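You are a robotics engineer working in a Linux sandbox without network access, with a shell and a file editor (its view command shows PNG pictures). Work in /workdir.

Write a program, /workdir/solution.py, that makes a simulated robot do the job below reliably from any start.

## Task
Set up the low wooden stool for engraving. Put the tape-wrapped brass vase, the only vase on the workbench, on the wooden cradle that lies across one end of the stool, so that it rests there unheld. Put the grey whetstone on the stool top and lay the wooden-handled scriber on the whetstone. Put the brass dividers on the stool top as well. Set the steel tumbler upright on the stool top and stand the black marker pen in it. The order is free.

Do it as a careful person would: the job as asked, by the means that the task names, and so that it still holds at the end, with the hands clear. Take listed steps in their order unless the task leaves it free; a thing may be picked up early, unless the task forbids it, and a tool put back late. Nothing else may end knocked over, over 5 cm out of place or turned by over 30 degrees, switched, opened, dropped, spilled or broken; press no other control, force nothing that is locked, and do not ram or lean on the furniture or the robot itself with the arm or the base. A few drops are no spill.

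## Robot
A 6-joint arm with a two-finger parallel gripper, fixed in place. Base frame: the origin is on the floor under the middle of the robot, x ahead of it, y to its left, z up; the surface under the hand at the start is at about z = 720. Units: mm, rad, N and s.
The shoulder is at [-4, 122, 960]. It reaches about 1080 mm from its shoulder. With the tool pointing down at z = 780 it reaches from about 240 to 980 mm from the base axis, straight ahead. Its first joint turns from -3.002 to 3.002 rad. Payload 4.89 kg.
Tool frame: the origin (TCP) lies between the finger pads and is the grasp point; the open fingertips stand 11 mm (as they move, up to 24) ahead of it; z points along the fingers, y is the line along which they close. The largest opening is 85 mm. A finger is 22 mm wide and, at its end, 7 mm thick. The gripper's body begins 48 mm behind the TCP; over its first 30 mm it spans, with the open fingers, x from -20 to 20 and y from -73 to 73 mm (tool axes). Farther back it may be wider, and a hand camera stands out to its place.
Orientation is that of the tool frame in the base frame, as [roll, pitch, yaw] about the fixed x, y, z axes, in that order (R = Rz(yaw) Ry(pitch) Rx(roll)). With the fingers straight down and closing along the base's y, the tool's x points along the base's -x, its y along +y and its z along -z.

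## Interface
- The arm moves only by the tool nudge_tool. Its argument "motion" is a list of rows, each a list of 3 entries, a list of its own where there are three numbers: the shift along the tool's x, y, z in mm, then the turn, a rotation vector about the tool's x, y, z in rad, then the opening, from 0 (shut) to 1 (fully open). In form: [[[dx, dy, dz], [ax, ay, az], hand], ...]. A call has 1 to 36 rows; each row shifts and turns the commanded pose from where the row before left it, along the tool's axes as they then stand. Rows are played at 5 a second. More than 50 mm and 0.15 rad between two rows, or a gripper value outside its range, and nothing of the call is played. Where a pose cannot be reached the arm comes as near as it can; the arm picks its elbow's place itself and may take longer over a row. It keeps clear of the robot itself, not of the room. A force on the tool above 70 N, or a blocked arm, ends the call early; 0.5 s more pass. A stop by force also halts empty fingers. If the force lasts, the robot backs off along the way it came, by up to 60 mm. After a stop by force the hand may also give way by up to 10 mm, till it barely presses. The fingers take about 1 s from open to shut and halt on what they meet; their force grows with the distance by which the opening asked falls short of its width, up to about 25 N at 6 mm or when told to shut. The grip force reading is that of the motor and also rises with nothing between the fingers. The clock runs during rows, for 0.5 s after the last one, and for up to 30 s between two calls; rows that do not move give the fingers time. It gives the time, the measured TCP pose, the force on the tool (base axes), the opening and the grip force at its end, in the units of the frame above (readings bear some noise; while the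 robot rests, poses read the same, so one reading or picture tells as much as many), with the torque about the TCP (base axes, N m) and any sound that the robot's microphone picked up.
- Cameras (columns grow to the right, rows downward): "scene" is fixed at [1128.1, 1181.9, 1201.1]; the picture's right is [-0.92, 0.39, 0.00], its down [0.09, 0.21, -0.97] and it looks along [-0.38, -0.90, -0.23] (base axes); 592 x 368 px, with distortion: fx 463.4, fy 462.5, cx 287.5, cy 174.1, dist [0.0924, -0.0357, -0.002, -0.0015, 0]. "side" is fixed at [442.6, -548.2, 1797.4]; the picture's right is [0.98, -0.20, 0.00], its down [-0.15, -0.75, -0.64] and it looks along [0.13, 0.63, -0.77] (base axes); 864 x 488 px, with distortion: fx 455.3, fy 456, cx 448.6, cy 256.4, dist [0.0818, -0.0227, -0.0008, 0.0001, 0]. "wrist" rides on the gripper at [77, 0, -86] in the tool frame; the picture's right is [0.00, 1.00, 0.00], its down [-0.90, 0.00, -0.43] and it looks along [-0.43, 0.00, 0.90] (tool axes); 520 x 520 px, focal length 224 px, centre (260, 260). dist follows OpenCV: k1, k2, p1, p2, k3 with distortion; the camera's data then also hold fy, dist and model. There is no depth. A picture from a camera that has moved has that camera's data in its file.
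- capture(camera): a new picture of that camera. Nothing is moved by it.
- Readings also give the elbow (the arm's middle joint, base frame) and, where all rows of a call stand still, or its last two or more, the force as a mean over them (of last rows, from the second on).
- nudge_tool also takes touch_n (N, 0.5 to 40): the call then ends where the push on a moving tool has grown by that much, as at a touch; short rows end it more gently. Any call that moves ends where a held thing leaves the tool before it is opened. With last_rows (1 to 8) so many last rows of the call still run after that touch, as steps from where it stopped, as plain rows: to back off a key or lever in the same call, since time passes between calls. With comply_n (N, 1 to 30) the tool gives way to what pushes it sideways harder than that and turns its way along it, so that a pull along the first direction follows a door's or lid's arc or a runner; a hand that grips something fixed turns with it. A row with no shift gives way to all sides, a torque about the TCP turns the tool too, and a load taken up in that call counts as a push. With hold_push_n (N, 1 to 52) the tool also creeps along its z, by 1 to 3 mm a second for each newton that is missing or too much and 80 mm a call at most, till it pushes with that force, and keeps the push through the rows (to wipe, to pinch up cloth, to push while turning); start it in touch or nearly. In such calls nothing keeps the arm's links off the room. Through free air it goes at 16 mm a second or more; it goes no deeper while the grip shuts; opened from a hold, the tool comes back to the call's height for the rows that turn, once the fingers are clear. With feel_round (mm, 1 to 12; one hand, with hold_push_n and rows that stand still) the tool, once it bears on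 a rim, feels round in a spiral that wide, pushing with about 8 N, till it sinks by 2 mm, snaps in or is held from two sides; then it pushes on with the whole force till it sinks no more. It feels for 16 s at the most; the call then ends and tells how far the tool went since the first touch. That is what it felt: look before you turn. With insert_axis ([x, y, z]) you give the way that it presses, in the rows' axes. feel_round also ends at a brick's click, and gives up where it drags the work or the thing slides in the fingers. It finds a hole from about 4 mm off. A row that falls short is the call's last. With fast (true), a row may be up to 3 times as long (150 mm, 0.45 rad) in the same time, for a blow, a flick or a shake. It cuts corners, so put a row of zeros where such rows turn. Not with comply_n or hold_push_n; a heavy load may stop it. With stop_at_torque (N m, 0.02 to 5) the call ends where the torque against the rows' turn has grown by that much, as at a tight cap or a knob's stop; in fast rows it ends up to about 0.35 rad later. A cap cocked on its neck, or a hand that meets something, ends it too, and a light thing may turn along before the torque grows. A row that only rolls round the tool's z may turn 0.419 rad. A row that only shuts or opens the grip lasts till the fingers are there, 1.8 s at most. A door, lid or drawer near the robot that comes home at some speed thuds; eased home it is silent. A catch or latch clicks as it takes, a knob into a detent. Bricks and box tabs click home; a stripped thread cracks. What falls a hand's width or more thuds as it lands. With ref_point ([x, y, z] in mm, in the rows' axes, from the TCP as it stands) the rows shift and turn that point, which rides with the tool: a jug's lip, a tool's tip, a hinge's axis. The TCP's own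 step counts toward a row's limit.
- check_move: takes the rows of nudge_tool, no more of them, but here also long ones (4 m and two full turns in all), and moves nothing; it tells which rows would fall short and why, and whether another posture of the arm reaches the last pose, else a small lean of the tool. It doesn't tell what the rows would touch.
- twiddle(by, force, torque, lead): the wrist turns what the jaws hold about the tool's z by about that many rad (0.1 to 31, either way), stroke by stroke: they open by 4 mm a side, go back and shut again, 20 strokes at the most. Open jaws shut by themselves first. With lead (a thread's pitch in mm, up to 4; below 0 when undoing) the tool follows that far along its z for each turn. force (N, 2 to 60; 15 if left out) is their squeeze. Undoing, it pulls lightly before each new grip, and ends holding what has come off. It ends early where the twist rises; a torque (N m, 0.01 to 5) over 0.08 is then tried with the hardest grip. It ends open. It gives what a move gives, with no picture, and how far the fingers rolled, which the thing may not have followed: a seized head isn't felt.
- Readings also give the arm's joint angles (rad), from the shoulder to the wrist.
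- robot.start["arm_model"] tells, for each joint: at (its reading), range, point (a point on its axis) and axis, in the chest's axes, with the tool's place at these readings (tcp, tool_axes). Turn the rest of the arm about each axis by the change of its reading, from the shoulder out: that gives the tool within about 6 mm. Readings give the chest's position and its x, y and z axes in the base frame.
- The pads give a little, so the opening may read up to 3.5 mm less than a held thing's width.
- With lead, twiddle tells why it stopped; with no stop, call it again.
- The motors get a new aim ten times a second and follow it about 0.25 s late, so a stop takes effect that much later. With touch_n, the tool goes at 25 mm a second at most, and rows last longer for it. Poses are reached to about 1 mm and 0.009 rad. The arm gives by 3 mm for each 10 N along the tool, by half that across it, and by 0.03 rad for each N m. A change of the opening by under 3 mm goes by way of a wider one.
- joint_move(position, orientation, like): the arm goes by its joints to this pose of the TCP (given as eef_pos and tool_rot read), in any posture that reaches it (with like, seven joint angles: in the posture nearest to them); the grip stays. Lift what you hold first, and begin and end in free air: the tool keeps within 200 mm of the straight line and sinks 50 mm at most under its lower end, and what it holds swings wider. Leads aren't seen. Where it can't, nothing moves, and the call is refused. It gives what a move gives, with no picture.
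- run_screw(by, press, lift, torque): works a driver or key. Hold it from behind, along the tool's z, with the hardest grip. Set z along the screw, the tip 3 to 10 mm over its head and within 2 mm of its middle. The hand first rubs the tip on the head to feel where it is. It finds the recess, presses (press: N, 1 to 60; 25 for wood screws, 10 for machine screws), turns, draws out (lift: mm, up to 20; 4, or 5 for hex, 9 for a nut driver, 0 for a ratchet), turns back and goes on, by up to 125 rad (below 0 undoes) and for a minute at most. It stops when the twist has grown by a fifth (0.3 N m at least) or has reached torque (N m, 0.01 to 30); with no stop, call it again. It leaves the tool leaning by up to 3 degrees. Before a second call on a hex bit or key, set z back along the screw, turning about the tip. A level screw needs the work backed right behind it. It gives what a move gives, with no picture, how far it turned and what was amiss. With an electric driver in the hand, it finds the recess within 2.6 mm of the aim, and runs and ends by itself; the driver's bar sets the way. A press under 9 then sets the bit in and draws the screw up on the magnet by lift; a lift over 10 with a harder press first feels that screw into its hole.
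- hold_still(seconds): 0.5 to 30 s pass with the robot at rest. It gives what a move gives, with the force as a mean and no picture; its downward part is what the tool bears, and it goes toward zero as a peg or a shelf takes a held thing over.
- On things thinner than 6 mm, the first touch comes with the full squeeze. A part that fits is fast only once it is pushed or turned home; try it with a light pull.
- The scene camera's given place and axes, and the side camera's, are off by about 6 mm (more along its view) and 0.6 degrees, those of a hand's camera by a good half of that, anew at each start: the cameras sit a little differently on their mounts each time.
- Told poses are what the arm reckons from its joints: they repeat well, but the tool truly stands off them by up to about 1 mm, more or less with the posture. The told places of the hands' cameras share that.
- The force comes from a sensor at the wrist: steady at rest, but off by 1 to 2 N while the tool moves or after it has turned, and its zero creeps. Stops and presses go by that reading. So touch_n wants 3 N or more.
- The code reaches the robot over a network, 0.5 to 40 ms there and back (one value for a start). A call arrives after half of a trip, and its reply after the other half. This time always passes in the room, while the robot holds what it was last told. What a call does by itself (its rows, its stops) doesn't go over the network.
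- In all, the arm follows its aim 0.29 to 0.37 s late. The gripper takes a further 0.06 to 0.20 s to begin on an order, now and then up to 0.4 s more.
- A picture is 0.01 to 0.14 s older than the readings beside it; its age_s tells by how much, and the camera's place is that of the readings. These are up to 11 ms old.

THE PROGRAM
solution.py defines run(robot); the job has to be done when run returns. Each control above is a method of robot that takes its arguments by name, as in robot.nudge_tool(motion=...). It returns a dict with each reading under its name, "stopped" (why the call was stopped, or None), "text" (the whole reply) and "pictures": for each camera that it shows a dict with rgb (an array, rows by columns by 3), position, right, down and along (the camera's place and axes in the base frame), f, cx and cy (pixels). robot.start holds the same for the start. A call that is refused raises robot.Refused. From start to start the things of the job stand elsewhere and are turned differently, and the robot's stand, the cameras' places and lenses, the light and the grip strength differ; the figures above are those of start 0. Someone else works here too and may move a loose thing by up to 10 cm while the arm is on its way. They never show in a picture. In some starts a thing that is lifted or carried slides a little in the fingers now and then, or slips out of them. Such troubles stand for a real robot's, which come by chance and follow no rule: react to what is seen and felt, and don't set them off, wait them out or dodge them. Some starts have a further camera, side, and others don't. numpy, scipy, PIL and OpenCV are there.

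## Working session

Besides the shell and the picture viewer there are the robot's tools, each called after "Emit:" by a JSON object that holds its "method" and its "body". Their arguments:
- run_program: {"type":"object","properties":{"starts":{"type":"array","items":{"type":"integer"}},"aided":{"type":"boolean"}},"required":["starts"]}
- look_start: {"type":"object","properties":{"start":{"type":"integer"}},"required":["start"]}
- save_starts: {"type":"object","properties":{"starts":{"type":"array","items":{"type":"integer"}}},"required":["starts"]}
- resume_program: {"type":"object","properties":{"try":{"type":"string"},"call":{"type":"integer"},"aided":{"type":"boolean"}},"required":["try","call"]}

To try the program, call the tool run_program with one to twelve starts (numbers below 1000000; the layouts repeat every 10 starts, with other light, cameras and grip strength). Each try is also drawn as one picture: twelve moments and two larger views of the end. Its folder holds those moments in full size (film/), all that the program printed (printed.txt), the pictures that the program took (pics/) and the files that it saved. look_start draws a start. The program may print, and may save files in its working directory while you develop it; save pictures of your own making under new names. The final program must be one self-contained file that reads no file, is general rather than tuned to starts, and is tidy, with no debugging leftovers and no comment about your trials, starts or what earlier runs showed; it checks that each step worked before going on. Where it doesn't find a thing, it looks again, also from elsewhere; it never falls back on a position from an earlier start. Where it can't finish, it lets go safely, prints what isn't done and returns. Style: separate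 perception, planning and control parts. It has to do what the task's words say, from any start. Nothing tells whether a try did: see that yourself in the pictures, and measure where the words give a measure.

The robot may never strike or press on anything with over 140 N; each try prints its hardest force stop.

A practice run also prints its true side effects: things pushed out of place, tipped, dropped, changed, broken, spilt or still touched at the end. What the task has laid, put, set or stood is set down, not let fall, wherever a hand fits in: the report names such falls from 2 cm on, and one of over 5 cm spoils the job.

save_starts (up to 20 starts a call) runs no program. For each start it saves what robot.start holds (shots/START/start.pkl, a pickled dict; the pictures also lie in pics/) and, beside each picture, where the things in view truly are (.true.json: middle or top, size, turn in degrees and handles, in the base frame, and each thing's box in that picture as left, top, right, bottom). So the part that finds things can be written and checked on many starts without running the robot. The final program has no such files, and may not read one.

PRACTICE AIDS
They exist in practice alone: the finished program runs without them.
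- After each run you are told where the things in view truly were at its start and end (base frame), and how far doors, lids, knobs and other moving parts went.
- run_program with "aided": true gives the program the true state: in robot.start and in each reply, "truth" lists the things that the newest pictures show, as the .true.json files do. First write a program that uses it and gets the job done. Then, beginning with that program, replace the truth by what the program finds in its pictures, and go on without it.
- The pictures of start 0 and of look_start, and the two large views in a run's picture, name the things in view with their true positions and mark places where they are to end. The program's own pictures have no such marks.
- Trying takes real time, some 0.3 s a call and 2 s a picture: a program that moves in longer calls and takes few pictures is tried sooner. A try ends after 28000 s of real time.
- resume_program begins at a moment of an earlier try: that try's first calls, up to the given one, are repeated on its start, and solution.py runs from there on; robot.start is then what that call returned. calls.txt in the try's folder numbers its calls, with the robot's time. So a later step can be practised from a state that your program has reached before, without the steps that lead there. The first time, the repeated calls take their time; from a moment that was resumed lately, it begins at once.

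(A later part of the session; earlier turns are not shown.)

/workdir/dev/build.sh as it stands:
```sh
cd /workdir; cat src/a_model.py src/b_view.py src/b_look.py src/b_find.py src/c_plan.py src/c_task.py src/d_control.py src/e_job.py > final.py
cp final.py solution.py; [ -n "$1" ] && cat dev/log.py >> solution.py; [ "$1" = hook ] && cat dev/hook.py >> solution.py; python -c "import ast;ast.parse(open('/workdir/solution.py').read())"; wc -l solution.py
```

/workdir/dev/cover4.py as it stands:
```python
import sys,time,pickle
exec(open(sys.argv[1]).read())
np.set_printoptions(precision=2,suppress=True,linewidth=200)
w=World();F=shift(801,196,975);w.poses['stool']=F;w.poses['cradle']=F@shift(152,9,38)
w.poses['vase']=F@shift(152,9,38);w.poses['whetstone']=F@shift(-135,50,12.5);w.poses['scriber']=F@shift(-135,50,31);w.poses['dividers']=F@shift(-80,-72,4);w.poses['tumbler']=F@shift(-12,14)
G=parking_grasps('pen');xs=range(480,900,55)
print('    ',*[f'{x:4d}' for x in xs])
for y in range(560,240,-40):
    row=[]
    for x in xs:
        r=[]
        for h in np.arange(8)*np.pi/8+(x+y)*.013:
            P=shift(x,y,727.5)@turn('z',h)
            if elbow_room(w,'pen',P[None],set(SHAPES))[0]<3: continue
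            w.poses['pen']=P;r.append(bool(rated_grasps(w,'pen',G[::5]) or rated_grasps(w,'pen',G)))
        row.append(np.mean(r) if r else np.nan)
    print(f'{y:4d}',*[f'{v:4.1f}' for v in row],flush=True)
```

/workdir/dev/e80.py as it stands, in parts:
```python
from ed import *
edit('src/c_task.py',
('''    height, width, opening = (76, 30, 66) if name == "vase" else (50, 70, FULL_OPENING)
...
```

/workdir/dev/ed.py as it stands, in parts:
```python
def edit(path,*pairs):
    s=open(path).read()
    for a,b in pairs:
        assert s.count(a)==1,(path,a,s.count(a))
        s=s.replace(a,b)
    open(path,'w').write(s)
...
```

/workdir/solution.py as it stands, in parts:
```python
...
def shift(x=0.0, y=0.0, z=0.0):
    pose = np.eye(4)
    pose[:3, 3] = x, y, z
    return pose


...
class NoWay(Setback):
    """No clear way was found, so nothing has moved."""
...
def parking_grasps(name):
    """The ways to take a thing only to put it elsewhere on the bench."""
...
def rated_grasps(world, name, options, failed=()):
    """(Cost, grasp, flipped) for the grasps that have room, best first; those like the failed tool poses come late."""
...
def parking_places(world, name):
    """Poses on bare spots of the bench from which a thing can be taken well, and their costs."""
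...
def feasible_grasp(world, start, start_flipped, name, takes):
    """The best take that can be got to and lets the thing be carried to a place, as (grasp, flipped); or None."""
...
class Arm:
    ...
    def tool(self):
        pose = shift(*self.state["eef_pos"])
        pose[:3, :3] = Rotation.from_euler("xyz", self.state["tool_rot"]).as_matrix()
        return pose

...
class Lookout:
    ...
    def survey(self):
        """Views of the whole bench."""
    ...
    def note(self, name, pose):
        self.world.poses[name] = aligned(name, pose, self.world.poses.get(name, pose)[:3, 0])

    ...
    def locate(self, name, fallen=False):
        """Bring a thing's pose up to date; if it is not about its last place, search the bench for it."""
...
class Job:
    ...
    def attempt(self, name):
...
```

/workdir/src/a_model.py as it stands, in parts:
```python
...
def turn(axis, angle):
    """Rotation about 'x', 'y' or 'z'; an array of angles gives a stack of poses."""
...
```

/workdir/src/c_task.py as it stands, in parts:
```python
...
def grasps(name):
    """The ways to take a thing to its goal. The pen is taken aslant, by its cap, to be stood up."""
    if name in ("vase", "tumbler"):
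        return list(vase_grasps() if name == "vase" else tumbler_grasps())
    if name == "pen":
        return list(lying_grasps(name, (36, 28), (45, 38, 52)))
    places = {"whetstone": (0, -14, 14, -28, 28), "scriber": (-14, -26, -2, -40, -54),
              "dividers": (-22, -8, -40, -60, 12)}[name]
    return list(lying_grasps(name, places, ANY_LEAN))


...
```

```bash
cd /workdir && export OMP_NUM_THREADS=1 OPENBLAS_NUM_THREADS=1 && cat > dev/e83.py <<'EOF'
from ed import *
edit('src/c_task.py',
('''    if name == "pen":
        return list(lying_grasps(name, (0, 20, -20, 38, -38), ANY_LEAN))
''','''    if name == "pen":  # also askew: it is light, and the fingers turn it as they shut
        askew = [replace(grasp, tool=skew @ grasp.tool, ready=skew @ grasp.ready, cost=grasp.cost + 50)
                 for grasp in lying_grasps(name, (0,), ANY_LEAN) for skew in turn("z", np.radians((32, -32)))
                 if grasp.opening > grasp.release]
        return [*lying_grasps(name, (0, 20, -20, 38, -38), ANY_LEAN), *askew]
'''))
EOF
PYTHONPATH=dev python dev/e83.py && cat src/a_model.py src/b_view.py src/b_look.py src/b_find.py src/c_plan.py src/c_task.py src/d_control.py src/e_job.py > /tmp/f5.py && (timeout 200 python dev/cover4.py /tmp/f5.py > /tmp/c5.txt & timeout 200 python dev/fake.py /tmp/f5.py 6, 0; wait); cat /tmp/c5.txt; grep -n "" runs/021_start39/calls.txt | tail -50 | cut -d: -f2- | tr '\n' ';'; grep -n -A14 "pen: it slipped" runs/021_start39/out.txt | cut -c1-140
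```

```text
6 OK  39s t295 moved vase [341. -13. 856.] | slip pen k0 at [700. 359. 728.] h55 | pen: it slipped out of the fingers | pen: put down elsewhere, to be taken anew
      480  535  590  645  700  755  810  865
 560  1.0  1.0  1.0  1.0  1.0  0.8  0.5  0.1
 520  1.0  1.0  1.0  1.0  1.0  0.8  0.5  0.2
 480  1.0  1.0  1.0  1.0  1.0  0.8  0.5  0.1
 440  1.0  1.0  1.0  1.0  0.9  0.6  0.1  0.0
 400  1.0  1.0  1.0  1.0  0.8  0.4  0.0  0.0
 360  1.0  1.0  1.0  0.8  0.6  0.2  0.0  0.0
 320  1.0  1.0  1.0  0.8  0.7  0.1  0.0  0.0
 280  1.0  1.0  0.5  nan  0.0  0.0  0.0  0.0
199 539.2 s nudge_tool;200 540.5 s nudge_tool;201 542.4 s nudge_tool;202 544.3 s nudge_tool;203 547.4 s nudge_tool;204 551.7 s nudge_tool;205 553.4 s nudge_tool;206 555.9 s nudge_tool;207 557.4 s nudge_tool;208 560.3 s nudge_tool;209 560.3 s capture;210 562.5 s nudge_tool;211 562.5 s capture;212 566.0 s nudge_tool;213 566.0 s capture;214 568.4 s nudge_tool;215 568.4 s capture;216 583.2 s nudge_tool;217 583.2 s capture;218 585.3 s nudge_tool;219 588.7 s nudge_tool;220 590.0 s nudge_tool;221 591.9 s nudge_tool;222 593.8 s nudge_tool;223 597.2 s nudge_tool;224 598.7 s nudge_tool;225 602.1 s nudge_tool;226 603.8 s nudge_tool;227 605.7 s nudge_tool;228 607.7 s nudge_tool;229 607.7 s capture;230 609.9 s nudge_tool;231 609.9 s capture;232 614.5 s nudge_tool;233 614.5 s capture;234 616.5 s nudge_tool;235 620.1 s nudge_tool;236 621.5 s nudge_tool;237 623.4 s nudge_tool;238 625.3 s nudge_tool;239 633.6 s nudge_tool;240 633.6 s capture;241 639.1 s nudge_tool;242 643.2 s nudge_tool;243 644.9 s nudge_tool;244 646.8 s nudge_tool;245 649.0 s nudge_tool;246 649.0 s capture;247 654.0 s nudge_tool;248 654.0 s capture;134:>>> pen: it slipped out of the fingers
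135-    feel False off [0. 0. 0.] F [0.1, 0.0, -0.1] w 40.0
136-== pen try 2 t557 real 1322
137-      !! truth moved pen [369. 473. 728.] [651. 386. 731.] tilt 89
138-    find pen pic62 n2 r325 score 0.43 [650.2 389.9 732.5] up 1.0 err [-0.8  3.9  1.5] tilt 89 1s
139-    find pen pic64 n2 r168 score 0.57 [650.5 388.1 732.5] up 1.0 err [-0.5  2.1  1.5] tilt 89 0s
140-    go 0 [661.4 456.7 811.2] z [-0.1 -0.7 -0.7]  t583 15s
141-    track pen pic65 n1 near 0.60 far 0.60 [651.1 388.6 727.5] up 1.0 err [ 0.1  2.6 -3.5] tilt 89
142-    grasp cost 16.8 open 42 z [-0.1 -0.7 -0.7] q [ 0.6  1.2  0.5  1.2  2.1 -0.6] 35s
143-    feel True off [-0.1 -0.2  9.9] F [0.4, -0.2, 1.2] w 41.6
144-    grip 0 -> 14.7 at [653.2 404.7 749.1]
145-    go 0 [375.6 481.7 788.8] z [-0.3 -0.6 -0.7]  t597 7s
146-    feel False off [-0.1  0.3 -0.5] F [-0.2, 0.0, 0.3] w 14.7
147-    feel True off [-0.3  0.4 13.9] F [0.0, -0.3, 0.6] w 14.7
148-    grip 32 -> 32.3 at [375.5 483.  746. ]
```

```bash
cd /workdir && cat > dev/hook5.py <<'EOF'


# practice only: take the pen askew a few times and put it down again
def plan_grasp(world,start,start_flipped,name,failed):
    parking=parking_places(world,name)
    g=[x for x in parking_grasps(name) if abs(x.tool[0,1])>.3 and x.cost>=MINCOST[0]]
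    takes=[(c,replace(x,parking=parking),f) for c,x,f in rated_grasps(world,name,g,failed)]
    plan=feasible_grasp(world,start,start_flipped,name,takes);note('forced',len(takes),plan and plan[0].cost)
    if not plan: raise NoWay('none')
    return plan
MINCOST=[0]
def _only(self):
    w=self.world;F=shift(776,196,975)
    w.poses.update(stool=F,cradle=F@shift(152,9,38),vase=shift(417,120,720),whetstone=shift(402,364,732.5),tumbler=shift(543,864,720),pen=shift(369,473,727.5)@turn('z',-np.pi/2))
    self.lookout.survey();w.spots=[np.array(x,float) for x in ((369,520),(560,470))]
    for c in (0,60,66,71):
        MINCOST[0]=c;self.attempt('pen')
    self.lookout.locate('pen')
Job.run=_only
EOF
bash dev/build.sh log && cat dev/hook5.py >> solution.py
```

```text
1924 solution.py
```

Emit:
{"method": "resume_program", "body": {"try": "040_start161", "call": 1, "aided": true}}

```text
start 161: the program ran to its end; ended at 199 s after 98 calls; force stops 0; side effects: none; picture: runs/045_start161/film.png
truly, at the start (base frame, mm): tape-wrapped brass vase middle [417.0, 120.0, 856.0], turned -22.0 degrees; wooden vase cradle middle [949.0, 207.0, 994.0], turned 90.0 degrees; whetstone middle [402.0, 364.0, 732.0], turned -94.0 degrees; stool top top [710.0, 196.0, 975.0], turned 90.0 degrees; engraving scriber middle [803.0, 262.0, 980.0], turned -170.0 degrees; brass dividers middle [276.0, 237.0, 724.0], turned 3.0 degrees; steel tumbler middle [543.0, 864.0, 781.0], turned -93.0 degrees; marker pen middle [369.0, 473.0, 728.0], turned -180.0 degrees
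truly, at the end (base frame, mm): tape-wrapped brass vase middle [417.0, 120.0, 856.0], turned -22.0 degrees; wooden vase cradle middle [949.0, 207.0, 994.0], turned 90.0 degrees; whetstone middle [402.0, 364.0, 732.0], turned -94.0 degrees; stool top top [710.0, 196.0, 975.0], turned 90.0 degrees; engraving scriber middle [803.0, 262.0, 980.0], turned -170.0 degrees; brass dividers middle [276.0, 237.0, 724.0], turned 3.0 degrees; steel tumbler middle [543.0, 864.0, 781.0], turned -93.0 degrees; marker pen middle [366.0, 518.0, 728.0], turned 163.0 degrees; marker cap middle [354.0, 481.0, 728.0], turned 163.0 degrees; dividers leg middle [241.0, 231.0, 724.0], turned to 0.0 degrees (shut 0.0, open 70.0)
truly, parts that move: sliding cradle bar slides from 0 (shut) to 35 (open) mm: -0 at the start, -0 to -0 on the way, -0 at the end; dividers leg turns from 0 (shut) to 70 (open) degrees: 0 at the start, 0 to 0 on the way, 0 at the end
pen: put down elsewhere, to be taken anew
pen: put down elsewhere, to be taken anew
pen: put down elsewhere, to be taken anew
pen: put down elsewhere, to be taken anew
Not done: the vase is not on the cradle; the whetstone is not on the stool; the scriber is not on the whetstone; the dividers is not on the stool; the tumbler is not on the stool; the pen is not in the tumbler
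```

```bash
cd /workdir && cp dev/cand_039.py solution.py; cut -c1-160 $(ls -d runs/*_start161 | tail -1)/out.txt
```

```text
== pen try 1 t30 real 33
    find pen pic12 n2 r168 score 0.61 [365.9 469.  732.5] up 1.0 err [-3.1 -4.   4.5] tilt 89 1s
forced 22 50.0
    track pen pic13 n1 near 0.68 far 0.68 [368.3 471.  727.5] up 1.0 err [-0.7 -2.  -0.5] tilt 89
    grasp cost 50.0 open 42 z [-0. -0. -1.] q [ 0.8  0.4  2.   2.4  1.6 -0.2] 7s
    feel True off [0.3 0.2 6.2] F [-0.4, 0.0, 0.1] w 41.5
    grip 0 -> 15.0 at [366.  469.1 745.2]
    go 0 [363.  514.4 875.5] z [ 0. -0. -1.]  t57 5s
    feel False off [ 0.5 -1.5 -0.6] F [-0.7, 0.1, -0.5] w 14.3
    feel True off [ 0.9 -0.3 16.9] F [0.2, 0.1, 0.5] w 14.3
    grip 32 -> 31.6 at [363.9 514.6 745.1]
>>> pen: put down elsewhere, to be taken anew
== pen try 2 t69 real 80
      !! truth moved pen [369. 473. 728.] [370. 515. 728.] tilt 89
    find pen pic15 n2 r168 score 0.65 [365.4 515.4 732.5] up 1.0 err [-4.6  0.4  4.5] tilt 89 1s
forced 10 61.2
    track pen pic16 n1 near 0.67 far 0.67 [364.3 516.  727.5] up 1.0 err [-5.7  1.  -0.5] tilt 89
    grasp cost 61.2 open 42 z [-0.4 -0.3 -0.9] q [0.8 0.8 1.3 1.6 1.5 0.1] 8s
    feel True off [-0.1  0.1  6.2] F [-0.1, -0.3, -0.3] w 42.2
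    grip 0 -> 14.3 at [374.6 522.8 747.2]
    go 0 [370.  526.6 877. ] z [-0.4 -0.2 -0.9]  t92 4s
    feel False off [ 0.2  0.2 -0.6] F [-0.2, -0.1, 0.2] w 14.3
    feel True off [-0.1  0.1 17. ] F [0.0, -0.1, 0.9] w 14.3
    grip 32 -> 32.3 at [371.  526.2 747.2]
>>> pen: put down elsewhere, to be taken anew
== pen try 3 t105 real 130
      !! truth moved pen [370. 515. 728.] [368. 524. 728.] tilt 89
    find pen pic18 n2 r168 score 0.65 [364.4 522.4 732.5] up 1.0 err [-3.6 -1.6  4.5] tilt 89 1s
forced 6 66.8
    track pen pic19 n1 near 0.62 far 0.62 [361.7 521.9 727.5] up 1.0 err [-6.3 -2.1 -0.5] tilt 89
    grasp cost 66.8 open 42 z [-0.3 -0.6 -0.7] q [ 0.9  1.1  0.8  1.1  1.7 -0.2] 7s
    feel True off [0.3 0.2 6.3] F [0.4, -0.2, 1.0] w 42.5
    grip 0 -> 14.3 at [372.6 538.6 745.9]
    go 0 [369.2 531.7 876. ] z [-0.2 -0.6 -0.7]  t129 4s
    feel False off [-0.1 -0.4 -0.6] F [-0.5, 0.8, -0.7] w 14.3
    feel True off [ 0.5 -0.5 16.8] F [-0.5, -0.2, 1.2] w 14.3
    grip 32 -> 32.3 at [369.2 531.6 745.7]
>>> pen: put down elsewhere, to be taken anew
== pen try 4 t141 real 180
      !! truth moved pen [368. 524. 728.] [364. 518. 728.] tilt 89
    find pen pic21 n2 r168 score 0.60 [358.1 514.6 732.5] up 1.0 err [-5.9 -3.4  4.5] tilt 89 1s
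forced 1 72.0
    track pen pic22 n1 near 0.55 far 0.55 [360.5 507.7 727.5] up 1.0 err [ -3.5 -10.3  -0.5] tilt 89
    find pen pic24 n2 r168 score 0.62 [362.3 514.9 732.5] up 1.0 err [-1.7 -3.1  4.5] tilt 89 1s
forced 1 72.0
    track pen pic25 n1 near 0.55 far 0.55 [361.4 513.5 730. ] up 1.0 err [-2.6 -4.5  2. ] tilt 89
    grasp cost 72.0 open 42 z [ 0.2 -0.8 -0.6] q [ 1.1  1.1  0.8  1.1  2.1 -0.5] 26s
    feel True off [ 0.7 -0.4  7. ] F [-0.7, -0.6, 1.3] w 42.2
    grip 0 -> 14.3 at [357.2 535.2 743.5]
    go 0 [369.5 535.  874.4] z [-0.3 -0.8 -0.6]  t181 4s
    feel False off [-0.4 -0.5  0.3] F [0.4, -0.2, 0.0] w 14.3
    feel True off [-0.3 -0.9 17.2] F [-0.4, 0.0, 1.5] w 14.3
    grip 32 -> 32.0 at [369.6 533.8 743.6]
>>> pen: put down elsewhere, to be taken anew
    find pen pic27 n2 r168 score 0.62 [363.3 515.1 730. ] up 1.0 err [-2.7 -2.9  2. ] tilt 89 1s
>>> Not done: the vase is not on the cradle; the whetstone is not on the stool; the scriber is not on the whetstone; the dividers is not on the stool; the tumbl
end real 260 t 199.1 {'stool': array([776., 196., 975.]), 'cradle': array([ 928.,  205., 1013.]), 'vase': array([417., 120., 856.]), 'whetstone': array([402. , 
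```

```bash
cd /workdir && bash dev/build.sh && cp final.py dev/cand_046.py && cmp final.py solution.py && awk 'length>120' solution.py | wc -l && python -m pyflakes solution.py 2>/dev/null; diff dev/cand_039.py solution.py; grep -n "open(\|pickle\|truth\|import " solution.py
```

```text
1853 solution.py
0
772a773,778
> def beam(start, end, half_depth, half_width, count):
>     """Spheres along the four edges of a link that is as bulky all along as the housings at its ends."""
>     corners = itertools.product((20 - half_depth, half_depth - 20), (20 - half_width, half_width - 20), (0,))
>     return np.vstack([balls(np.add(start, corner), np.add(end, corner), 26, count) for corner in corners])
> 
> 
799c805,806
< ELBOW_GUARD = balls((0, 0, UPPER_ARM), (0, 150, UPPER_ARM), 95, 3)  # a wide berth, as it passes over tall things
---
> UPPER_ARM_GUARD = np.vstack([beam((0, 138, 150), (0, 138, UPPER_ARM - 60), 58, 62, 6),
>                              balls((0, 0, UPPER_ARM), (0, 150, UPPER_ARM), 95, 3)])  # a wide berth round the elbow
800a808
> FOREARM_GUARD = beam((0, 0, 120), (0, 0, FOREARM - 20), 45, 57, 10)
891c899,900
<         caps = carried(shoulder, ELBOW_GUARD), carried(wrist, WRIST_CAPS), carried(tool, HAND_CAP)
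---
>         guards = [carried(shoulder, UPPER_ARM_GUARD), carried(elbow, FOREARM_GUARD), carried(wrist, WRIST_CAPS),
>                   carried(tool, HAND_CAP)]
896c905
<         body = gap_to(self.solids(), np.concatenate([upper, fore, wrist, hand, *caps], 1), self.world.bench)
---
>         body = gap_to(self.solids(), np.concatenate([upper, fore, wrist, hand, *guards], 1), self.world.bench)
1134,1135c1143,1147
<     if name == "pen":
<         return list(lying_grasps(name, (0, 20, -20, 38, -38), ANY_LEAN))
---
>     if name == "pen":  # also askew: it is light, and the fingers turn it as they shut
>         askew = [replace(grasp, tool=skew @ grasp.tool, ready=skew @ grasp.ready, cost=grasp.cost + 50)
>                  for grasp in lying_grasps(name, (0,), ANY_LEAN) for skew in turn("z", np.radians((32, -32)))
>                  if grasp.opening > grasp.release]
>         return [*lying_grasps(name, (0, 20, -20, 38, -38), ANY_LEAN), *askew]
1140,1142c1152,1155
<     height, width, opening = (76, 30, 66) if name == "vase" else (50, 70, FULL_OPENING)
<     hands = [(from_the_side(height, dip, 0, camera_up), abs(dip))
<              for dip in (0, 20, -20, 35, -35, 48, -48) for camera_up in (True, False)]
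---
>     width, opening = (30, 66) if name == "vase" else (70, FULL_OPENING)
>     holds = [(76, 0, 0)] if name == "vase" else [(50, 0, 0), (22, -7, 60), (72, -7, 70)]  # height, depth, cost
>     hands = [(from_the_side(height, dip, depth, camera_up), cost + abs(dip)) for height, depth, cost in holds
>              for dip in (0, 20, -20, 35, -35, 48, -48, 60, -60) for camera_up in (True, False)]
1754c1767
<         if distance(arm.tool, goal) > 14:
---
>         if distance(arm.tool, goal) > (14 if grasp.grounded or grasp.sideways else 6):
6:import contextlib
7:import itertools
8:from dataclasses import dataclass, field, replace
10:import cv2
11:import numpy as np
12:from scipy.optimize import least_squares
13:from scipy.spatial.transform import Rotation, Slerp
```

Emit:
{"method": "run_program", "body": {"starts": [170,171,172,173,174,175,176,177,178,179,184,188]}}

```text
start 170: the program ran to its end; ended at 387 s after 160 calls; force stops 0; side effects: none; picture: runs/046_start170/film.png
truly, at the start (base frame, mm): tape-wrapped brass vase middle [374.0, -169.0, 856.0], turned -136.0 degrees; wooden vase cradle middle [999.0, 158.0, 994.0], turned 90.0 degrees; whetstone middle [404.0, 274.0, 732.0], turned 59.0 degrees; stool top top [760.0, 146.0, 975.0], turned 90.0 degrees; engraving scriber middle [853.0, 212.0, 980.0], turned -170.0 degrees; brass dividers middle [401.0, 105.0, 724.0], turned -16.0 degrees; steel tumbler middle [772.0, 630.0, 781.0], turned -57.0 degrees; marker pen middle [419.0, 423.0, 728.0], turned -180.0 degrees
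truly, at the end (base frame, mm): tape-wrapped brass vase middle [976.0, 153.0, 1149.0], turned 105.0 degrees; wooden vase cradle middle [999.0, 158.0, 994.0], turned 90.0 degrees; whetstone middle [692.0, 194.0, 987.0], turned 90.0 degrees; stool top top [760.0, 146.0, 975.0], turned 90.0 degrees; engraving scriber middle [689.0, 195.0, 1005.0], turned -180.0 degrees; brass dividers middle [746.0, 71.0, 979.0], turned 0.0 degrees; steel tumbler middle [815.0, 159.0, 1036.0], turned -77.0 degrees; marker pen middle [826.0, 159.0, 1025.0], turned -27.0 degrees; marker cap middle [838.0, 156.0, 1062.0], turned -27.0 degrees; dividers leg middle [712.0, 67.0, 979.0], turned to 0.0 degrees (shut 0.0, open 70.0); low work stool middle [830.0, 146.0, 853.0], turned 90.0 degrees; grey cord middle [940.0, 59.0, 993.0]; sliding cradle bar middle [1027.0, 156.0, 994.0], slid to 0.0 (shut 0.0, open 35.0); neck end cradle nut middle [1047.0, 246.0, 994.0], turned to 0.0 degrees (shut 0.0, open 10080.0); foot end cradle nut middle [1047.0, 63.0, 994.0], turned to 0.0 degrees (shut 0.0, open 10080.0)
truly, parts that move: dividers leg turns from 0 (shut) to 70 (open) degrees: 0 at the start, 0 to 0 on the way, 0 at the end; foot end cradle nut turns from 0 (shut) to 10080 (open) degrees: 0 at the start, 0 to 0 on the way, 0 at the end; sliding cradle bar slides from 0 (shut) to 35 (open) mm: -0 at the start, -0 to -0 on the way, 0 at the end; neck end cradle nut turns from 0 (shut) to 10080 (open) degrees: 0 at the start, 0 to 0 on the way, 0 at the end; tiny key turns from -40 (shut) to 40 (open) degrees: -0 at the start, -0 to -0 on the way, -0 at the end; cycle key turns from -40 (shut) to 40 (open) degrees: 0 at the start, 0 to 0 on the way, 0 at the end
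The stool is set up.

start 171: the program ran to its end; ended at 449 s after 191 calls; force stops 0; side effects: none; picture: runs/046_start171/film.png
truly, at the start (base frame, mm): tape-wrapped brass vase middle [417.0, 120.0, 856.0], turned -22.0 degrees; wooden vase cradle middle [949.0, 208.0, 994.0], turned 90.0 degrees; whetstone middle [402.0, 364.0, 732.0], turned -93.0 degrees; stool top top [710.0, 196.0, 975.0], turned 90.0 degrees; engraving scriber middle [803.0, 262.0, 980.0], turned -170.0 degrees; brass dividers middle [276.0, 237.0, 724.0], turned 3.0 degrees; steel tumbler middle [543.0, 864.0, 781.0], turned -92.0 degrees; marker pen middle [369.0, 473.0, 728.0], turned -180.0 degrees
truly, at the end (base frame, mm): tape-wrapped brass vase middle [930.0, 205.0, 1149.0], turned -91.0 degrees; wooden vase cradle middle [949.0, 208.0, 994.0], turned 90.0 degrees; whetstone middle [643.0, 244.0, 987.0], turned -91.0 degrees; stool top top [710.0, 196.0, 975.0], turned 90.0 degrees; engraving scriber middle [640.0, 243.0, 1005.0], turned 180.0 degrees; brass dividers middle [690.0, 121.0, 979.0], turned -1.0 degrees; steel tumbler middle [765.0, 205.0, 1036.0], turned -155.0 degrees; marker pen middle [777.0, 202.0, 1025.0], turned -26.0 degrees; marker cap middle [788.0, 199.0, 1063.0], turned -26.0 degrees; dividers leg middle [655.0, 118.0, 979.0], turned to 0.0 degrees (shut 0.0, open 70.0); grey cord middle [890.0, 109.0, 993.0]; low work stool middle [780.0, 196.0, 853.0], turned 90.0 degrees; sliding cradle bar middle [977.0, 206.0, 994.0], slid to 0.0 (shut 0.0, open 35.0); foot end cradle nut middle [997.0, 113.0, 994.0], turned to 0.0 degrees (shut 0.0, open 10080.0); neck end cradle nut middle [997.0, 296.0, 994.0], turned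 to 0.0 degrees (shut 0.0, open 10080.0)
truly, parts that move: foot end cradle nut turns from 0 (shut) to 10080 (open) degrees: 0 at the start, 0 to 0 on the way, 0 at the end; sliding cradle bar slides from 0 (shut) to 35 (open) mm: -0 at the start, -0 to -0 on the way, 0 at the end; neck end cradle nut turns from 0 (shut) to 10080 (open) degrees: 0 at the start, 0 to 0 on the way, 0 at the end; dividers leg turns from 0 (shut) to 70 (open) degrees: 0 at the start, 0 to 0 on the way, 0 at the end; kitchen scale tare button slides from 0 (shut) to 2 (open) mm: -0 at the start, -0 to -0 on the way, -0 at the end
dividers: it slipped out of the fingers
tumbler: it slipped out of the fingers
The stool is set up.

start 172: the program ran to its end; ended at 386 s after 156 calls; force stops 0; side effects: none; picture: runs/046_start172/film.png
truly, at the start (base frame, mm): tape-wrapped brass vase middle [377.0, 13.0, 856.0], turned 61.0 degrees; wooden vase cradle middle [807.0, 606.0, 994.0], turned 135.0 degrees; whetstone middle [110.0, 445.0, 732.0], turned 95.0 degrees; stool top top [646.0, 428.0, 975.0], turned 135.0 degrees; engraving scriber middle [666.0, 541.0, 980.0], turned -125.0 degrees; brass dividers middle [413.0, 232.0, 726.0], turned 100.0 degrees; steel tumbler middle [80.0, 709.0, 781.0], turned 118.0 degrees; marker pen middle [209.0, 383.0, 728.0], turned -135.0 degrees
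truly, at the end (base frame, mm): tape-wrapped brass vase middle [800.0, 596.0, 1149.0], turned -84.0 degrees; wooden vase cradle middle [807.0, 606.0, 994.0], turned 135.0 degrees; whetstone middle [561.0, 417.0, 987.0], turned 135.0 degrees; stool top top [646.0, 428.0, 975.0], turned 135.0 degrees; engraving scriber middle [560.0, 416.0, 1005.0], turned -135.0 degrees; brass dividers middle [685.0, 369.0, 979.0], turned 45.0 degrees; steel tumbler middle [674.0, 477.0, 1036.0], turned 64.0 degrees; marker pen middle [683.0, 483.0, 1025.0], turned 21.0 degrees; marker cap middle [692.0, 492.0, 1062.0], turned 21.0 degrees; dividers leg middle [664.0, 341.0, 979.0], turned to 0.0 degrees (shut 0.0, open 70.0); grey cord middle [836.0, 494.0, 993.0]; low work stool middle [696.0, 478.0, 853.0], turned 135.0 degrees; sliding cradle bar middle [829.0, 624.0, 994.0], slid to 0.2 (shut 0.0, open 35.0); foot end cradle nut middle [908.0, 573.0, 994.0], turned to 0.0 degrees (shut 0.0, open 10080.0); neck end cradle nut middle [779.0, 703.0, 994.0], turned to 0.0 degrees (shut 0.0, open 10080.0)
truly, parts that move: dividers leg turns from 0 (shut) to 70 (open) degrees: 0 at the start, 0 to 0 on the way, 0 at the end; sliding cradle bar slides from 0 (shut) to 35 (open) mm: -0 at the start, -0 to 0.2 on the way, 0.2 at the end; neck end cradle nut turns from 0 (shut) to 10080 (open) degrees: 0 at the start, 0 to 0 on the way, 0 at the end; foot end cradle nut turns from 0 (shut) to 10080 (open) degrees: 0 at the start, 0 to 0 on the way, 0 at the end
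The stool is set up.

start 173: the program ran to its end; ended at 402 s after 167 calls; force stops 0; side effects: none; picture: runs/046_start173/film.png
truly, at the start (base frame, mm): tape-wrapped brass vase middle [346.0, -24.0, 856.0], turned -97.0 degrees; wooden vase cradle middle [949.0, 208.0, 994.0], turned 90.0 degrees; whetstone middle [264.0, 512.0, 732.0], turned -140.0 degrees; stool top top [710.0, 196.0, 975.0], turned 90.0 degrees; engraving scriber middle [803.0, 262.0, 980.0], turned -170.0 degrees; brass dividers middle [237.0, 221.0, 724.0], turned -78.0 degrees; steel tumbler middle [664.0, 624.0, 781.0], turned -161.0 degrees; marker pen middle [369.0, 473.0, 728.0], turned -180.0 degrees
truly, at the end (base frame, mm): tape-wrapped brass vase middle [932.0, 204.0, 1149.0], turned -166.0 degrees; wooden vase cradle middle [949.0, 208.0, 994.0], turned 90.0 degrees; whetstone middle [641.0, 248.0, 987.0], turned 90.0 degrees; stool top top [710.0, 196.0, 975.0], turned 90.0 degrees; engraving scriber middle [639.0, 248.0, 1005.0], turned -180.0 degrees; brass dividers middle [694.0, 125.0, 979.0], turned -1.0 degrees; steel tumbler middle [761.0, 210.0, 1036.0], turned -158.0 degrees; marker pen middle [774.0, 209.0, 1025.0], turned -20.0 degrees; marker cap middle [785.0, 208.0, 1063.0], turned -20.0 degrees; dividers leg middle [659.0, 121.0, 979.0], turned to 0.0 degrees (shut 0.0, open 70.0); grey cord middle [890.0, 109.0, 993.0]; low work stool middle [780.0, 196.0, 853.0], turned 90.0 degrees; sliding cradle bar middle [977.0, 206.0, 994.0], slid to 0.0 (shut 0.0, open 35.0); foot end cradle nut middle [997.0, 113.0, 994.0], turned to 0.0 degrees (shut 0.0, open 10080.0); neck end cradle nut middle [997.0, 296.0, 994.0], turned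 to 0.0 degrees (shut 0.0, open 10080.0)
truly, parts that move: foot end cradle nut turns from 0 (shut) to 10080 (open) degrees: 0 at the start, 0 to 0 on the way, 0 at the end; sliding cradle bar slides from 0 (shut) to 35 (open) mm: -0 at the start, -0 to -0 on the way, 0 at the end; neck end cradle nut turns from 0 (shut) to 10080 (open) degrees: 0 at the start, 0 to 0 on the way, 0 at the end; dividers leg turns from 0 (shut) to 70 (open) degrees: 0 at the start, 0 to 0 on the way, 0 at the end; cycle key turns from -40 (shut) to 40 (open) degrees: 0 at the start, 0 to 0 on the way, 0 at the end
The stool is set up.

start 174: the program ran to its end; ended at 506 s after 205 calls; force stops 0; side effects: none; picture: runs/046_start174/film.png
truly, at the start (base frame, mm): tape-wrapped brass vase middle [459.0, -156.0, 856.0], turned 114.0 degrees; wooden vase cradle middle [999.0, 208.0, 994.0], turned 90.0 degrees; whetstone middle [340.0, 458.0, 732.0], turned 103.0 degrees; stool top top [760.0, 196.0, 975.0], turned 90.0 degrees; engraving scriber middle [853.0, 262.0, 980.0], turned -170.0 degrees; brass dividers middle [366.0, 127.0, 724.0], turned -18.0 degrees; steel tumbler middle [705.0, 586.0, 781.0], turned -157.0 degrees; marker pen middle [419.0, 473.0, 728.0], turned -180.0 degrees
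truly, at the end (base frame, mm): tape-wrapped brass vase middle [978.0, 203.0, 1149.0], turned 4.0 degrees; wooden vase cradle middle [999.0, 208.0, 994.0], turned 90.0 degrees; whetstone middle [690.0, 246.0, 987.0], turned 90.0 degrees; stool top top [760.0, 196.0, 975.0], turned 90.0 degrees; engraving scriber middle [688.0, 245.0, 1005.0], turned -179.0 degrees; brass dividers middle [745.0, 124.0, 979.0], turned 0.0 degrees; steel tumbler middle [813.0, 211.0, 1036.0], turned -103.0 degrees; marker pen middle [826.0, 211.0, 1025.0], turned -24.0 degrees; marker cap middle [837.0, 209.0, 1063.0], turned -24.0 degrees; dividers leg middle [710.0, 119.0, 979.0], turned to 0.0 degrees (shut 0.0, open 70.0); low work stool middle [830.0, 196.0, 853.0], turned 90.0 degrees; grey cord middle [940.0, 109.0, 993.0]; sliding cradle bar middle [1027.0, 206.0, 994.0], slid to 0.0 (shut 0.0, open 35.0); neck end cradle nut middle [1047.0, 296.0, 994.0], turned to 0.0 degrees (shut 0.0, open 10080.0); foot end cradle nut middle [1047.0, 113.0, 994.0], turned to 0.0 degrees (shut 0.0, open 10080.0)
truly, parts that move: dividers leg turns from 0 (shut) to 70 (open) degrees: 0 at the start, 0 to 0 on the way, 0 at the end; foot end cradle nut turns from 0 (shut) to 10080 (open) degrees: 0 at the start, 0 to 0 on the way, 0 at the end; sliding cradle bar slides from 0 (shut) to 35 (open) mm: -0 at the start, -0 to -0 on the way, 0 at the end; neck end cradle nut turns from 0 (shut) to 10080 (open) degrees: 0 at the start, 0 to 0 on the way, 0 at the end; cycle key turns from -40 (shut) to 40 (open) degrees: 0 at the start, 0 to 0 on the way, 0 at the end; tiny key turns from -40 (shut) to 40 (open) degrees: -0 at the start, -0 to -0 on the way, -0 at the end; long silver key turns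 from -40 (shut) to 40 (open) degrees: 0 at the start, 0 to 0 on the way, 0 at the end
scriber: the fingers did not close on it properly
tumbler: it slipped out of the fingers
tumbler: put down elsewhere, to be taken anew
The stool is set up.

start 175: the program ran to its end; ended at 380 s after 157 calls; force stops 0; side effects: none; picture: runs/046_start175/film.png
truly, at the start (base frame, mm): tape-wrapped brass vase middle [270.0, 268.0, 856.0], turned 148.0 degrees; wooden vase cradle middle [949.0, 207.0, 994.0], turned 90.0 degrees; whetstone middle [384.0, 594.0, 732.0], turned -95.0 degrees; stool top top [710.0, 196.0, 975.0], turned 90.0 degrees; engraving scriber middle [803.0, 262.0, 980.0], turned -170.0 degrees; brass dividers middle [394.0, 281.0, 724.0], turned 87.0 degrees; steel tumbler middle [596.0, 648.0, 781.0], turned 0.0 degrees; marker pen middle [369.0, 473.0, 728.0], turned 180.0 degrees
truly, at the end (base frame, mm): tape-wrapped brass vase middle [932.0, 205.0, 1149.0], turned 59.0 degrees; wooden vase cradle middle [949.0, 207.0, 994.0], turned 90.0 degrees; whetstone middle [642.0, 245.0, 987.0], turned -90.0 degrees; stool top top [710.0, 196.0, 975.0], turned 90.0 degrees; engraving scriber middle [641.0, 244.0, 1005.0], turned 179.0 degrees; brass dividers middle [697.0, 123.0, 979.0], turned 1.0 degrees; steel tumbler middle [765.0, 207.0, 1036.0], turned -24.0 degrees; marker pen middle [777.0, 206.0, 1025.0], turned -26.0 degrees; marker cap middle [788.0, 209.0, 1063.0], turned -26.0 degrees; dividers leg middle [662.0, 118.0, 979.0], turned to 0.0 degrees (shut 0.0, open 70.0); grey cord middle [890.0, 108.0, 993.0]; low work stool middle [780.0, 196.0, 853.0], turned 90.0 degrees; sliding cradle bar middle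 [978.0, 205.0, 994.0], slid to 0.0 (shut 0.0, open 35.0); foot end cradle nut middle [997.0, 113.0, 994.0], turned to -0.0 degrees (shut 0.0, open 10080.0); neck end cradle nut middle [998.0, 296.0, 994.0], turned to 0.0 degrees (shut 0.0, open 10080.0)
truly, parts that move: dividers leg turns from 0 (shut) to 70 (open) degrees: 0 at the start, 0 to 0 on the way, 0 at the end; foot end cradle nut turns from 0 (shut) to 10080 (open) degrees: 0 at the start, 0 to 0 on the way, -0 at the end; sliding cradle bar slides from 0 (shut) to 35 (open) mm: -0 at the start, -0 to -0 on the way, 0 at the end; neck end cradle nut turns from 0 (shut) to 10080 (open) degrees: 0 at the start, 0 to 0 on the way, 0 at the end
The stool is set up.

start 176: the program ran to its end; ended at 369 s after 155 calls; force stops 0; side effects: none; picture: runs/046_start176/film.png
truly, at the start (base frame, mm): tape-wrapped brass vase middle [438.0, -137.0, 856.0], turned 174.0 degrees; wooden vase cradle middle [999.0, -142.0, 994.0], turned 90.0 degrees; whetstone middle [442.0, -5.0, 732.0], turned -41.0 degrees; stool top top [760.0, -154.0, 975.0], turned 90.0 degrees; engraving scriber middle [853.0, -88.0, 980.0], turned -170.0 degrees; brass dividers middle [416.0, -349.0, 724.0], turned -76.0 degrees; steel tumbler middle [674.0, 450.0, 781.0], turned 94.0 degrees; marker pen middle [419.0, 123.0, 728.0], turned -180.0 degrees
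truly, at the end (base frame, mm): tape-wrapped brass vase middle [981.0, -145.0, 1149.0], turned 63.0 degrees; wooden vase cradle middle [999.0, -142.0, 994.0], turned 90.0 degrees; whetstone middle [692.0, -103.0, 987.0], turned -90.0 degrees; stool top top [760.0, -154.0, 975.0], turned 90.0 degrees; engraving scriber middle [690.0, -104.0, 1005.0], turned -180.0 degrees; brass dividers middle [745.0, -225.0, 979.0], turned 0.0 degrees; steel tumbler middle [817.0, -140.0, 1036.0], turned 54.0 degrees; marker pen middle [830.0, -146.0, 1026.0], turned -43.0 degrees; marker cap middle [840.0, -149.0, 1063.0], turned -43.0 degrees; dividers leg middle [710.0, -229.0, 979.0], turned to 0.0 degrees (shut 0.0, open 70.0); low work stool middle [831.0, -154.0, 853.0], turned 90.0 degrees; grey cord middle [941.0, -241.0, 993.0]; sliding cradle bar middle [1028.0, -144.0, 994.0], slid to 0.0 (shut 0.0, open 35.0)
truly, parts that move: dividers leg turns from 0 (shut) to 70 (open) degrees: 0 at the start, 0 to 0 on the way, 0 at the end; sliding cradle bar slides from 0 (shut) to 35 (open) mm: -0 at the start, -0 to -0 on the way, 0 at the end; kitchen scale tare button slides from 0 (shut) to 2 (open) mm: -0 at the start, -0 to -0 on the way, -0 at the end
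The stool is set up.

start 177: the program ran to its end; ended at 374 s after 155 calls; force stops 0; side effects: none; picture: runs/046_start177/film.png
truly, at the start (base frame, mm): tape-wrapped brass vase middle [313.0, 83.0, 857.0], turned 90.0 degrees; wooden vase cradle middle [949.0, 208.0, 994.0], turned 90.0 degrees; whetstone middle [337.0, 325.0, 732.0], turned 65.0 degrees; stool top top [710.0, 196.0, 975.0], turned 90.0 degrees; engraving scriber middle [803.0, 262.0, 980.0], turned -170.0 degrees; brass dividers middle [289.0, 210.0, 724.0], turned -171.0 degrees; steel tumbler middle [615.0, 662.0, 781.0], turned -149.0 degrees; marker pen middle [369.0, 473.0, 728.0], turned -180.0 degrees
truly, at the end (base frame, mm): tape-wrapped brass vase middle [930.0, 204.0, 1149.0], turned -9.0 degrees; wooden vase cradle middle [949.0, 208.0, 994.0], turned 90.0 degrees; whetstone middle [637.0, 246.0, 987.0], turned 90.0 degrees; stool top top [710.0, 196.0, 975.0], turned 90.0 degrees; engraving scriber middle [636.0, 246.0, 1005.0], turned 179.0 degrees; brass dividers middle [693.0, 125.0, 979.0], turned 179.0 degrees; steel tumbler middle [761.0, 209.0, 1036.0], turned -171.0 degrees; marker pen middle [774.0, 207.0, 1025.0], turned -26.0 degrees; marker cap middle [785.0, 205.0, 1063.0], turned -26.0 degrees; dividers leg middle [727.0, 129.0, 979.0], turned to 0.0 degrees (shut 0.0, open 70.0); grey cord middle [890.0, 109.0, 993.0]; low work stool middle [780.0, 196.0, 853.0], turned 90.0 degrees; sliding cradle bar middle [977.0, 206.0, 994.0], slid to 0.0 (shut 0.0, open 35.0); foot end cradle nut middle [997.0, 113.0, 994.0], turned to 0.0 degrees (shut 0.0, open 10080.0); neck end cradle nut middle [997.0, 296.0, 994.0], turned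 to 0.0 degrees (shut 0.0, open 10080.0)
truly, parts that move: dividers leg turns from 0 (shut) to 70 (open) degrees: 0 at the start, 0 to 0 on the way, 0 at the end; foot end cradle nut turns from 0 (shut) to 10080 (open) degrees: 0 at the start, 0 to 0 on the way, 0 at the end; sliding cradle bar slides from 0 (shut) to 35 (open) mm: -0 at the start, -0 to -0 on the way, 0 at the end; neck end cradle nut turns from 0 (shut) to 10080 (open) degrees: 0 at the start, 0 to 0 on the way, 0 at the end
The stool is set up.

start 178: the program ran to its end; ended at 403 s after 163 calls; force stops 0; side effects: none; picture: runs/046_start178/film.png
truly, at the start (base frame, mm): tape-wrapped brass vase middle [452.0, 11.0, 856.0], turned 45.0 degrees; wooden vase cradle middle [999.0, 258.0, 994.0], turned 90.0 degrees; whetstone middle [380.0, 261.0, 732.0], turned -166.0 degrees; stool top top [760.0, 246.0, 975.0], turned 90.0 degrees; engraving scriber middle [853.0, 312.0, 980.0], turned -170.0 degrees; brass dividers middle [269.0, 222.0, 724.0], turned 115.0 degrees; steel tumbler middle [455.0, 687.0, 781.0], turned 38.0 degrees; marker pen middle [419.0, 523.0, 728.0], turned -180.0 degrees
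truly, at the end (base frame, mm): tape-wrapped brass vase middle [976.0, 254.0, 1149.0], turned -56.0 degrees; wooden vase cradle middle [999.0, 258.0, 994.0], turned 90.0 degrees; whetstone middle [691.0, 294.0, 987.0], turned 90.0 degrees; stool top top [760.0, 246.0, 975.0], turned 90.0 degrees; engraving scriber middle [690.0, 294.0, 1005.0], turned 180.0 degrees; brass dividers middle [750.0, 172.0, 979.0], turned -180.0 degrees; steel tumbler middle [815.0, 256.0, 1036.0], turned 3.0 degrees; marker pen middle [824.0, 253.0, 1025.0], turned -25.0 degrees; marker cap middle [836.0, 250.0, 1062.0], turned -25.0 degrees; dividers leg middle [785.0, 176.0, 979.0], turned to 0.0 degrees (shut 0.0, open 70.0); low work stool middle [830.0, 246.0, 853.0], turned 90.0 degrees; grey cord middle [940.0, 159.0, 993.0]; sliding cradle bar middle [1027.0, 256.0, 994.0], slid to 0.0 (shut 0.0, open 35.0)
truly, parts that move: dividers leg turns from 0 (shut) to 70 (open) degrees: 0 at the start, 0 to 0 on the way, 0 at the end; sliding cradle bar slides from 0 (shut) to 35 (open) mm: -0 at the start, -0 to -0 on the way, 0 at the end
The stool is set up.

start 179: the program ran to its end; ended at 383 s after 157 calls; force stops 0; side effects: none; picture: runs/046_start179/film.png
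truly, at the start (base frame, mm): tape-wrapped brass vase middle [344.0, -118.0, 856.0], turned 64.0 degrees; wooden vase cradle middle [949.0, 207.0, 994.0], turned 90.0 degrees; whetstone middle [269.0, 232.0, 732.0], turned 97.0 degrees; stool top top [710.0, 196.0, 975.0], turned 90.0 degrees; engraving scriber middle [803.0, 262.0, 980.0], turned -170.0 degrees; brass dividers middle [233.0, 391.0, 724.0], turned -67.0 degrees; steel tumbler middle [437.0, 792.0, 781.0], turned -123.0 degrees; marker pen middle [369.0, 473.0, 728.0], turned -180.0 degrees
truly, at the end (base frame, mm): tape-wrapped brass vase middle [934.0, 204.0, 1149.0], turned -45.0 degrees; wooden vase cradle middle [949.0, 207.0, 994.0], turned 90.0 degrees; whetstone middle [639.0, 245.0, 987.0], turned 90.0 degrees; stool top top [710.0, 196.0, 975.0], turned 90.0 degrees; engraving scriber middle [638.0, 243.0, 1005.0], turned -179.0 degrees; brass dividers middle [697.0, 123.0, 979.0], turned 179.0 degrees; steel tumbler middle [764.0, 209.0, 1036.0], turned 179.0 degrees; marker pen middle [776.0, 205.0, 1025.0], turned -23.0 degrees; marker cap middle [787.0, 203.0, 1063.0], turned -23.0 degrees; dividers leg middle [732.0, 127.0, 979.0], turned to 0.0 degrees (shut 0.0, open 70.0); grey cord middle [890.0, 108.0, 993.0]; low work stool middle [780.0, 196.0, 853.0], turned 90.0 degrees; sliding cradle bar middle [977.0, 205.0, 994.0], slid to 0.2 (shut 0.0, open 35.0); foot end cradle nut middle [998.0, 113.0, 994.0], turned to -0.0 degrees (shut 0.0, open 10080.0); neck end cradle nut middle [998.0, 296.0, 994.0], turned to 0.0 degrees (shut 0.0, open 10080.0)
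truly, parts that move: dividers leg turns from 0 (shut) to 70 (open) degrees: 0 at the start, 0 to 0 on the way, 0 at the end; foot end cradle nut turns from 0 (shut) to 10080 (open) degrees: 0 at the start, 0 to 0 on the way, -0 at the end; sliding cradle bar slides from 0 (shut) to 35 (open) mm: -0 at the start, -0 to 0.2 on the way, 0.2 at the end; neck end cradle nut turns from 0 (shut) to 10080 (open) degrees: 0 at the start, 0 to 0 on the way, 0 at the end
The stool is set up.

start 184: the program ran to its end; ended at 520 s after 217 calls; force stops 0; side effects: none; picture: runs/046_start184/film.png
truly, at the start (base frame, mm): tape-wrapped brass vase middle [459.0, -156.0, 856.0], turned 114.0 degrees; wooden vase cradle middle [999.0, 207.0, 994.0], turned 90.0 degrees; whetstone middle [340.0, 458.0, 732.0], turned 103.0 degrees; stool top top [760.0, 196.0, 975.0], turned 90.0 degrees; engraving scriber middle [853.0, 262.0, 980.0], turned -170.0 degrees; brass dividers middle [366.0, 127.0, 724.0], turned -18.0 degrees; steel tumbler middle [705.0, 586.0, 781.0], turned -157.0 degrees; marker pen middle [419.0, 473.0, 728.0], turned -180.0 degrees
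truly, at the end (base frame, mm): tape-wrapped brass vase middle [990.0, 210.0, 1149.0], turned 6.0 degrees; wooden vase cradle middle [999.0, 207.0, 994.0], turned 90.0 degrees; whetstone middle [691.0, 245.0, 987.0], turned 90.0 degrees; stool top top [760.0, 196.0, 975.0], turned 90.0 degrees; engraving scriber middle [687.0, 246.0, 1005.0], turned 180.0 degrees; brass dividers middle [746.0, 122.0, 979.0], turned 0.0 degrees; steel tumbler middle [826.0, 206.0, 1036.0], turned 104.0 degrees; marker pen middle [837.0, 205.0, 1025.0], turned -35.0 degrees; marker cap middle [850.0, 205.0, 1062.0], turned -35.0 degrees; dividers leg middle [712.0, 118.0, 979.0], turned to 0.0 degrees (shut 0.0, open 70.0); low work stool middle [830.0, 196.0, 853.0], turned 90.0 degrees; grey cord middle [940.0, 108.0, 993.0]; sliding cradle bar middle [1028.0, 205.0, 994.0], slid to 0.0 (shut 0.0, open 35.0); neck end cradle nut middle [1048.0, 296.0, 994.0], turned to 0.0 degrees (shut 0.0, open 10080.0); foot end cradle nut middle [1047.0, 113.0, 994.0], turned to 0.0 degrees (shut 0.0, open 10080.0)
truly, parts that move: dividers leg turns from 0 (shut) to 70 (open) degrees: 0 at the start, 0 to 0 on the way, 0 at the end; foot end cradle nut turns from 0 (shut) to 10080 (open) degrees: 0 at the start, 0 to 0 on the way, 0 at the end; sliding cradle bar slides from 0 (shut) to 35 (open) mm: -0 at the start, -0 to -0 on the way, 0 at the end; neck end cradle nut turns from 0 (shut) to 10080 (open) degrees: 0 at the start, 0 to 0 on the way, 0 at the end; long silver key turns from -40 (shut) to 40 (open) degrees: 0 at the start, 0 to 0 on the way, 0 at the end; cupboard key turns from -40 (shut) to 40 (open) degrees: -0 at the start, -0 to -0 on the way, -0 at the end; long brass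 key turns from -40 (shut) to 40 (open) degrees: 0 at the start, 0 to 0 on the way, 0 at the end
whetstone: it slipped out of the fingers
scriber: the fingers did not close on it properly
tumbler: it slipped out of the fingers
tumbler: put down elsewhere, to be taken anew
The stool is set up.

start 188: the program ran to its end; ended at 401 s after 172 calls; force stops 0; side effects: none; picture: runs/046_start188/film.png
truly, at the start (base frame, mm): tape-wrapped brass vase middle [452.0, 11.0, 856.0], turned 45.0 degrees; wooden vase cradle middle [999.0, 257.0, 994.0], turned 90.0 degrees; whetstone middle [380.0, 261.0, 732.0], turned -166.0 degrees; stool top top [760.0, 246.0, 975.0], turned 90.0 degrees; engraving scriber middle [853.0, 312.0, 980.0], turned -170.0 degrees; brass dividers middle [270.0, 221.0, 724.0], turned 115.0 degrees; steel tumbler middle [455.0, 687.0, 781.0], turned 38.0 degrees; marker pen middle [419.0, 523.0, 728.0], turned -180.0 degrees
truly, at the end (base frame, mm): tape-wrapped brass vase middle [980.0, 255.0, 1149.0], turned -55.0 degrees; wooden vase cradle middle [999.0, 257.0, 994.0], turned 90.0 degrees; whetstone middle [690.0, 295.0, 987.0], turned -90.0 degrees; stool top top [760.0, 246.0, 975.0], turned 90.0 degrees; engraving scriber middle [688.0, 295.0, 1005.0], turned -180.0 degrees; brass dividers middle [748.0, 173.0, 979.0], turned 180.0 degrees; steel tumbler middle [813.0, 260.0, 1036.0], turned 0.0 degrees; marker pen middle [822.0, 259.0, 1025.0], turned -24.0 degrees; marker cap middle [835.0, 258.0, 1062.0], turned -24.0 degrees; dividers leg middle [782.0, 177.0, 979.0], turned to 0.0 degrees (shut 0.0, open 70.0); low work stool middle [830.0, 246.0, 853.0], turned 90.0 degrees; grey cord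 middle [940.0, 158.0, 993.0]; sliding cradle bar middle [1028.0, 255.0, 994.0], slid to 0.0 (shut 0.0, open 35.0)
truly, parts that move: dividers leg turns from 0 (shut) to 70 (open) degrees: 0 at the start, 0 to 0.1 on the way, 0 at the end; sliding cradle bar slides from 0 (shut) to 35 (open) mm: -0 at the start, -0 to -0 on the way, 0 at the end
dividers: it slipped out of the fingers
The stool is set up.
```

```bash
cd /workdir && cmp solution.py dev/cand_046.py && echo SAME && python -m py_compile solution.py && echo COMPILES && wc -l solution.py && grep -nE "open\(|pickle|np\.load|imread|imwrite|\.save\(|truth" solution.py; ls runs | tail -15
```

```text
SAME
COMPILES
1853 solution.py
043_start41
044_start41
045_start161
046_start170
046_start171
046_start172
046_start173
046_start174
046_start175
046_start176
046_start177
046_start178
046_start179
046_start184
046_start188
```

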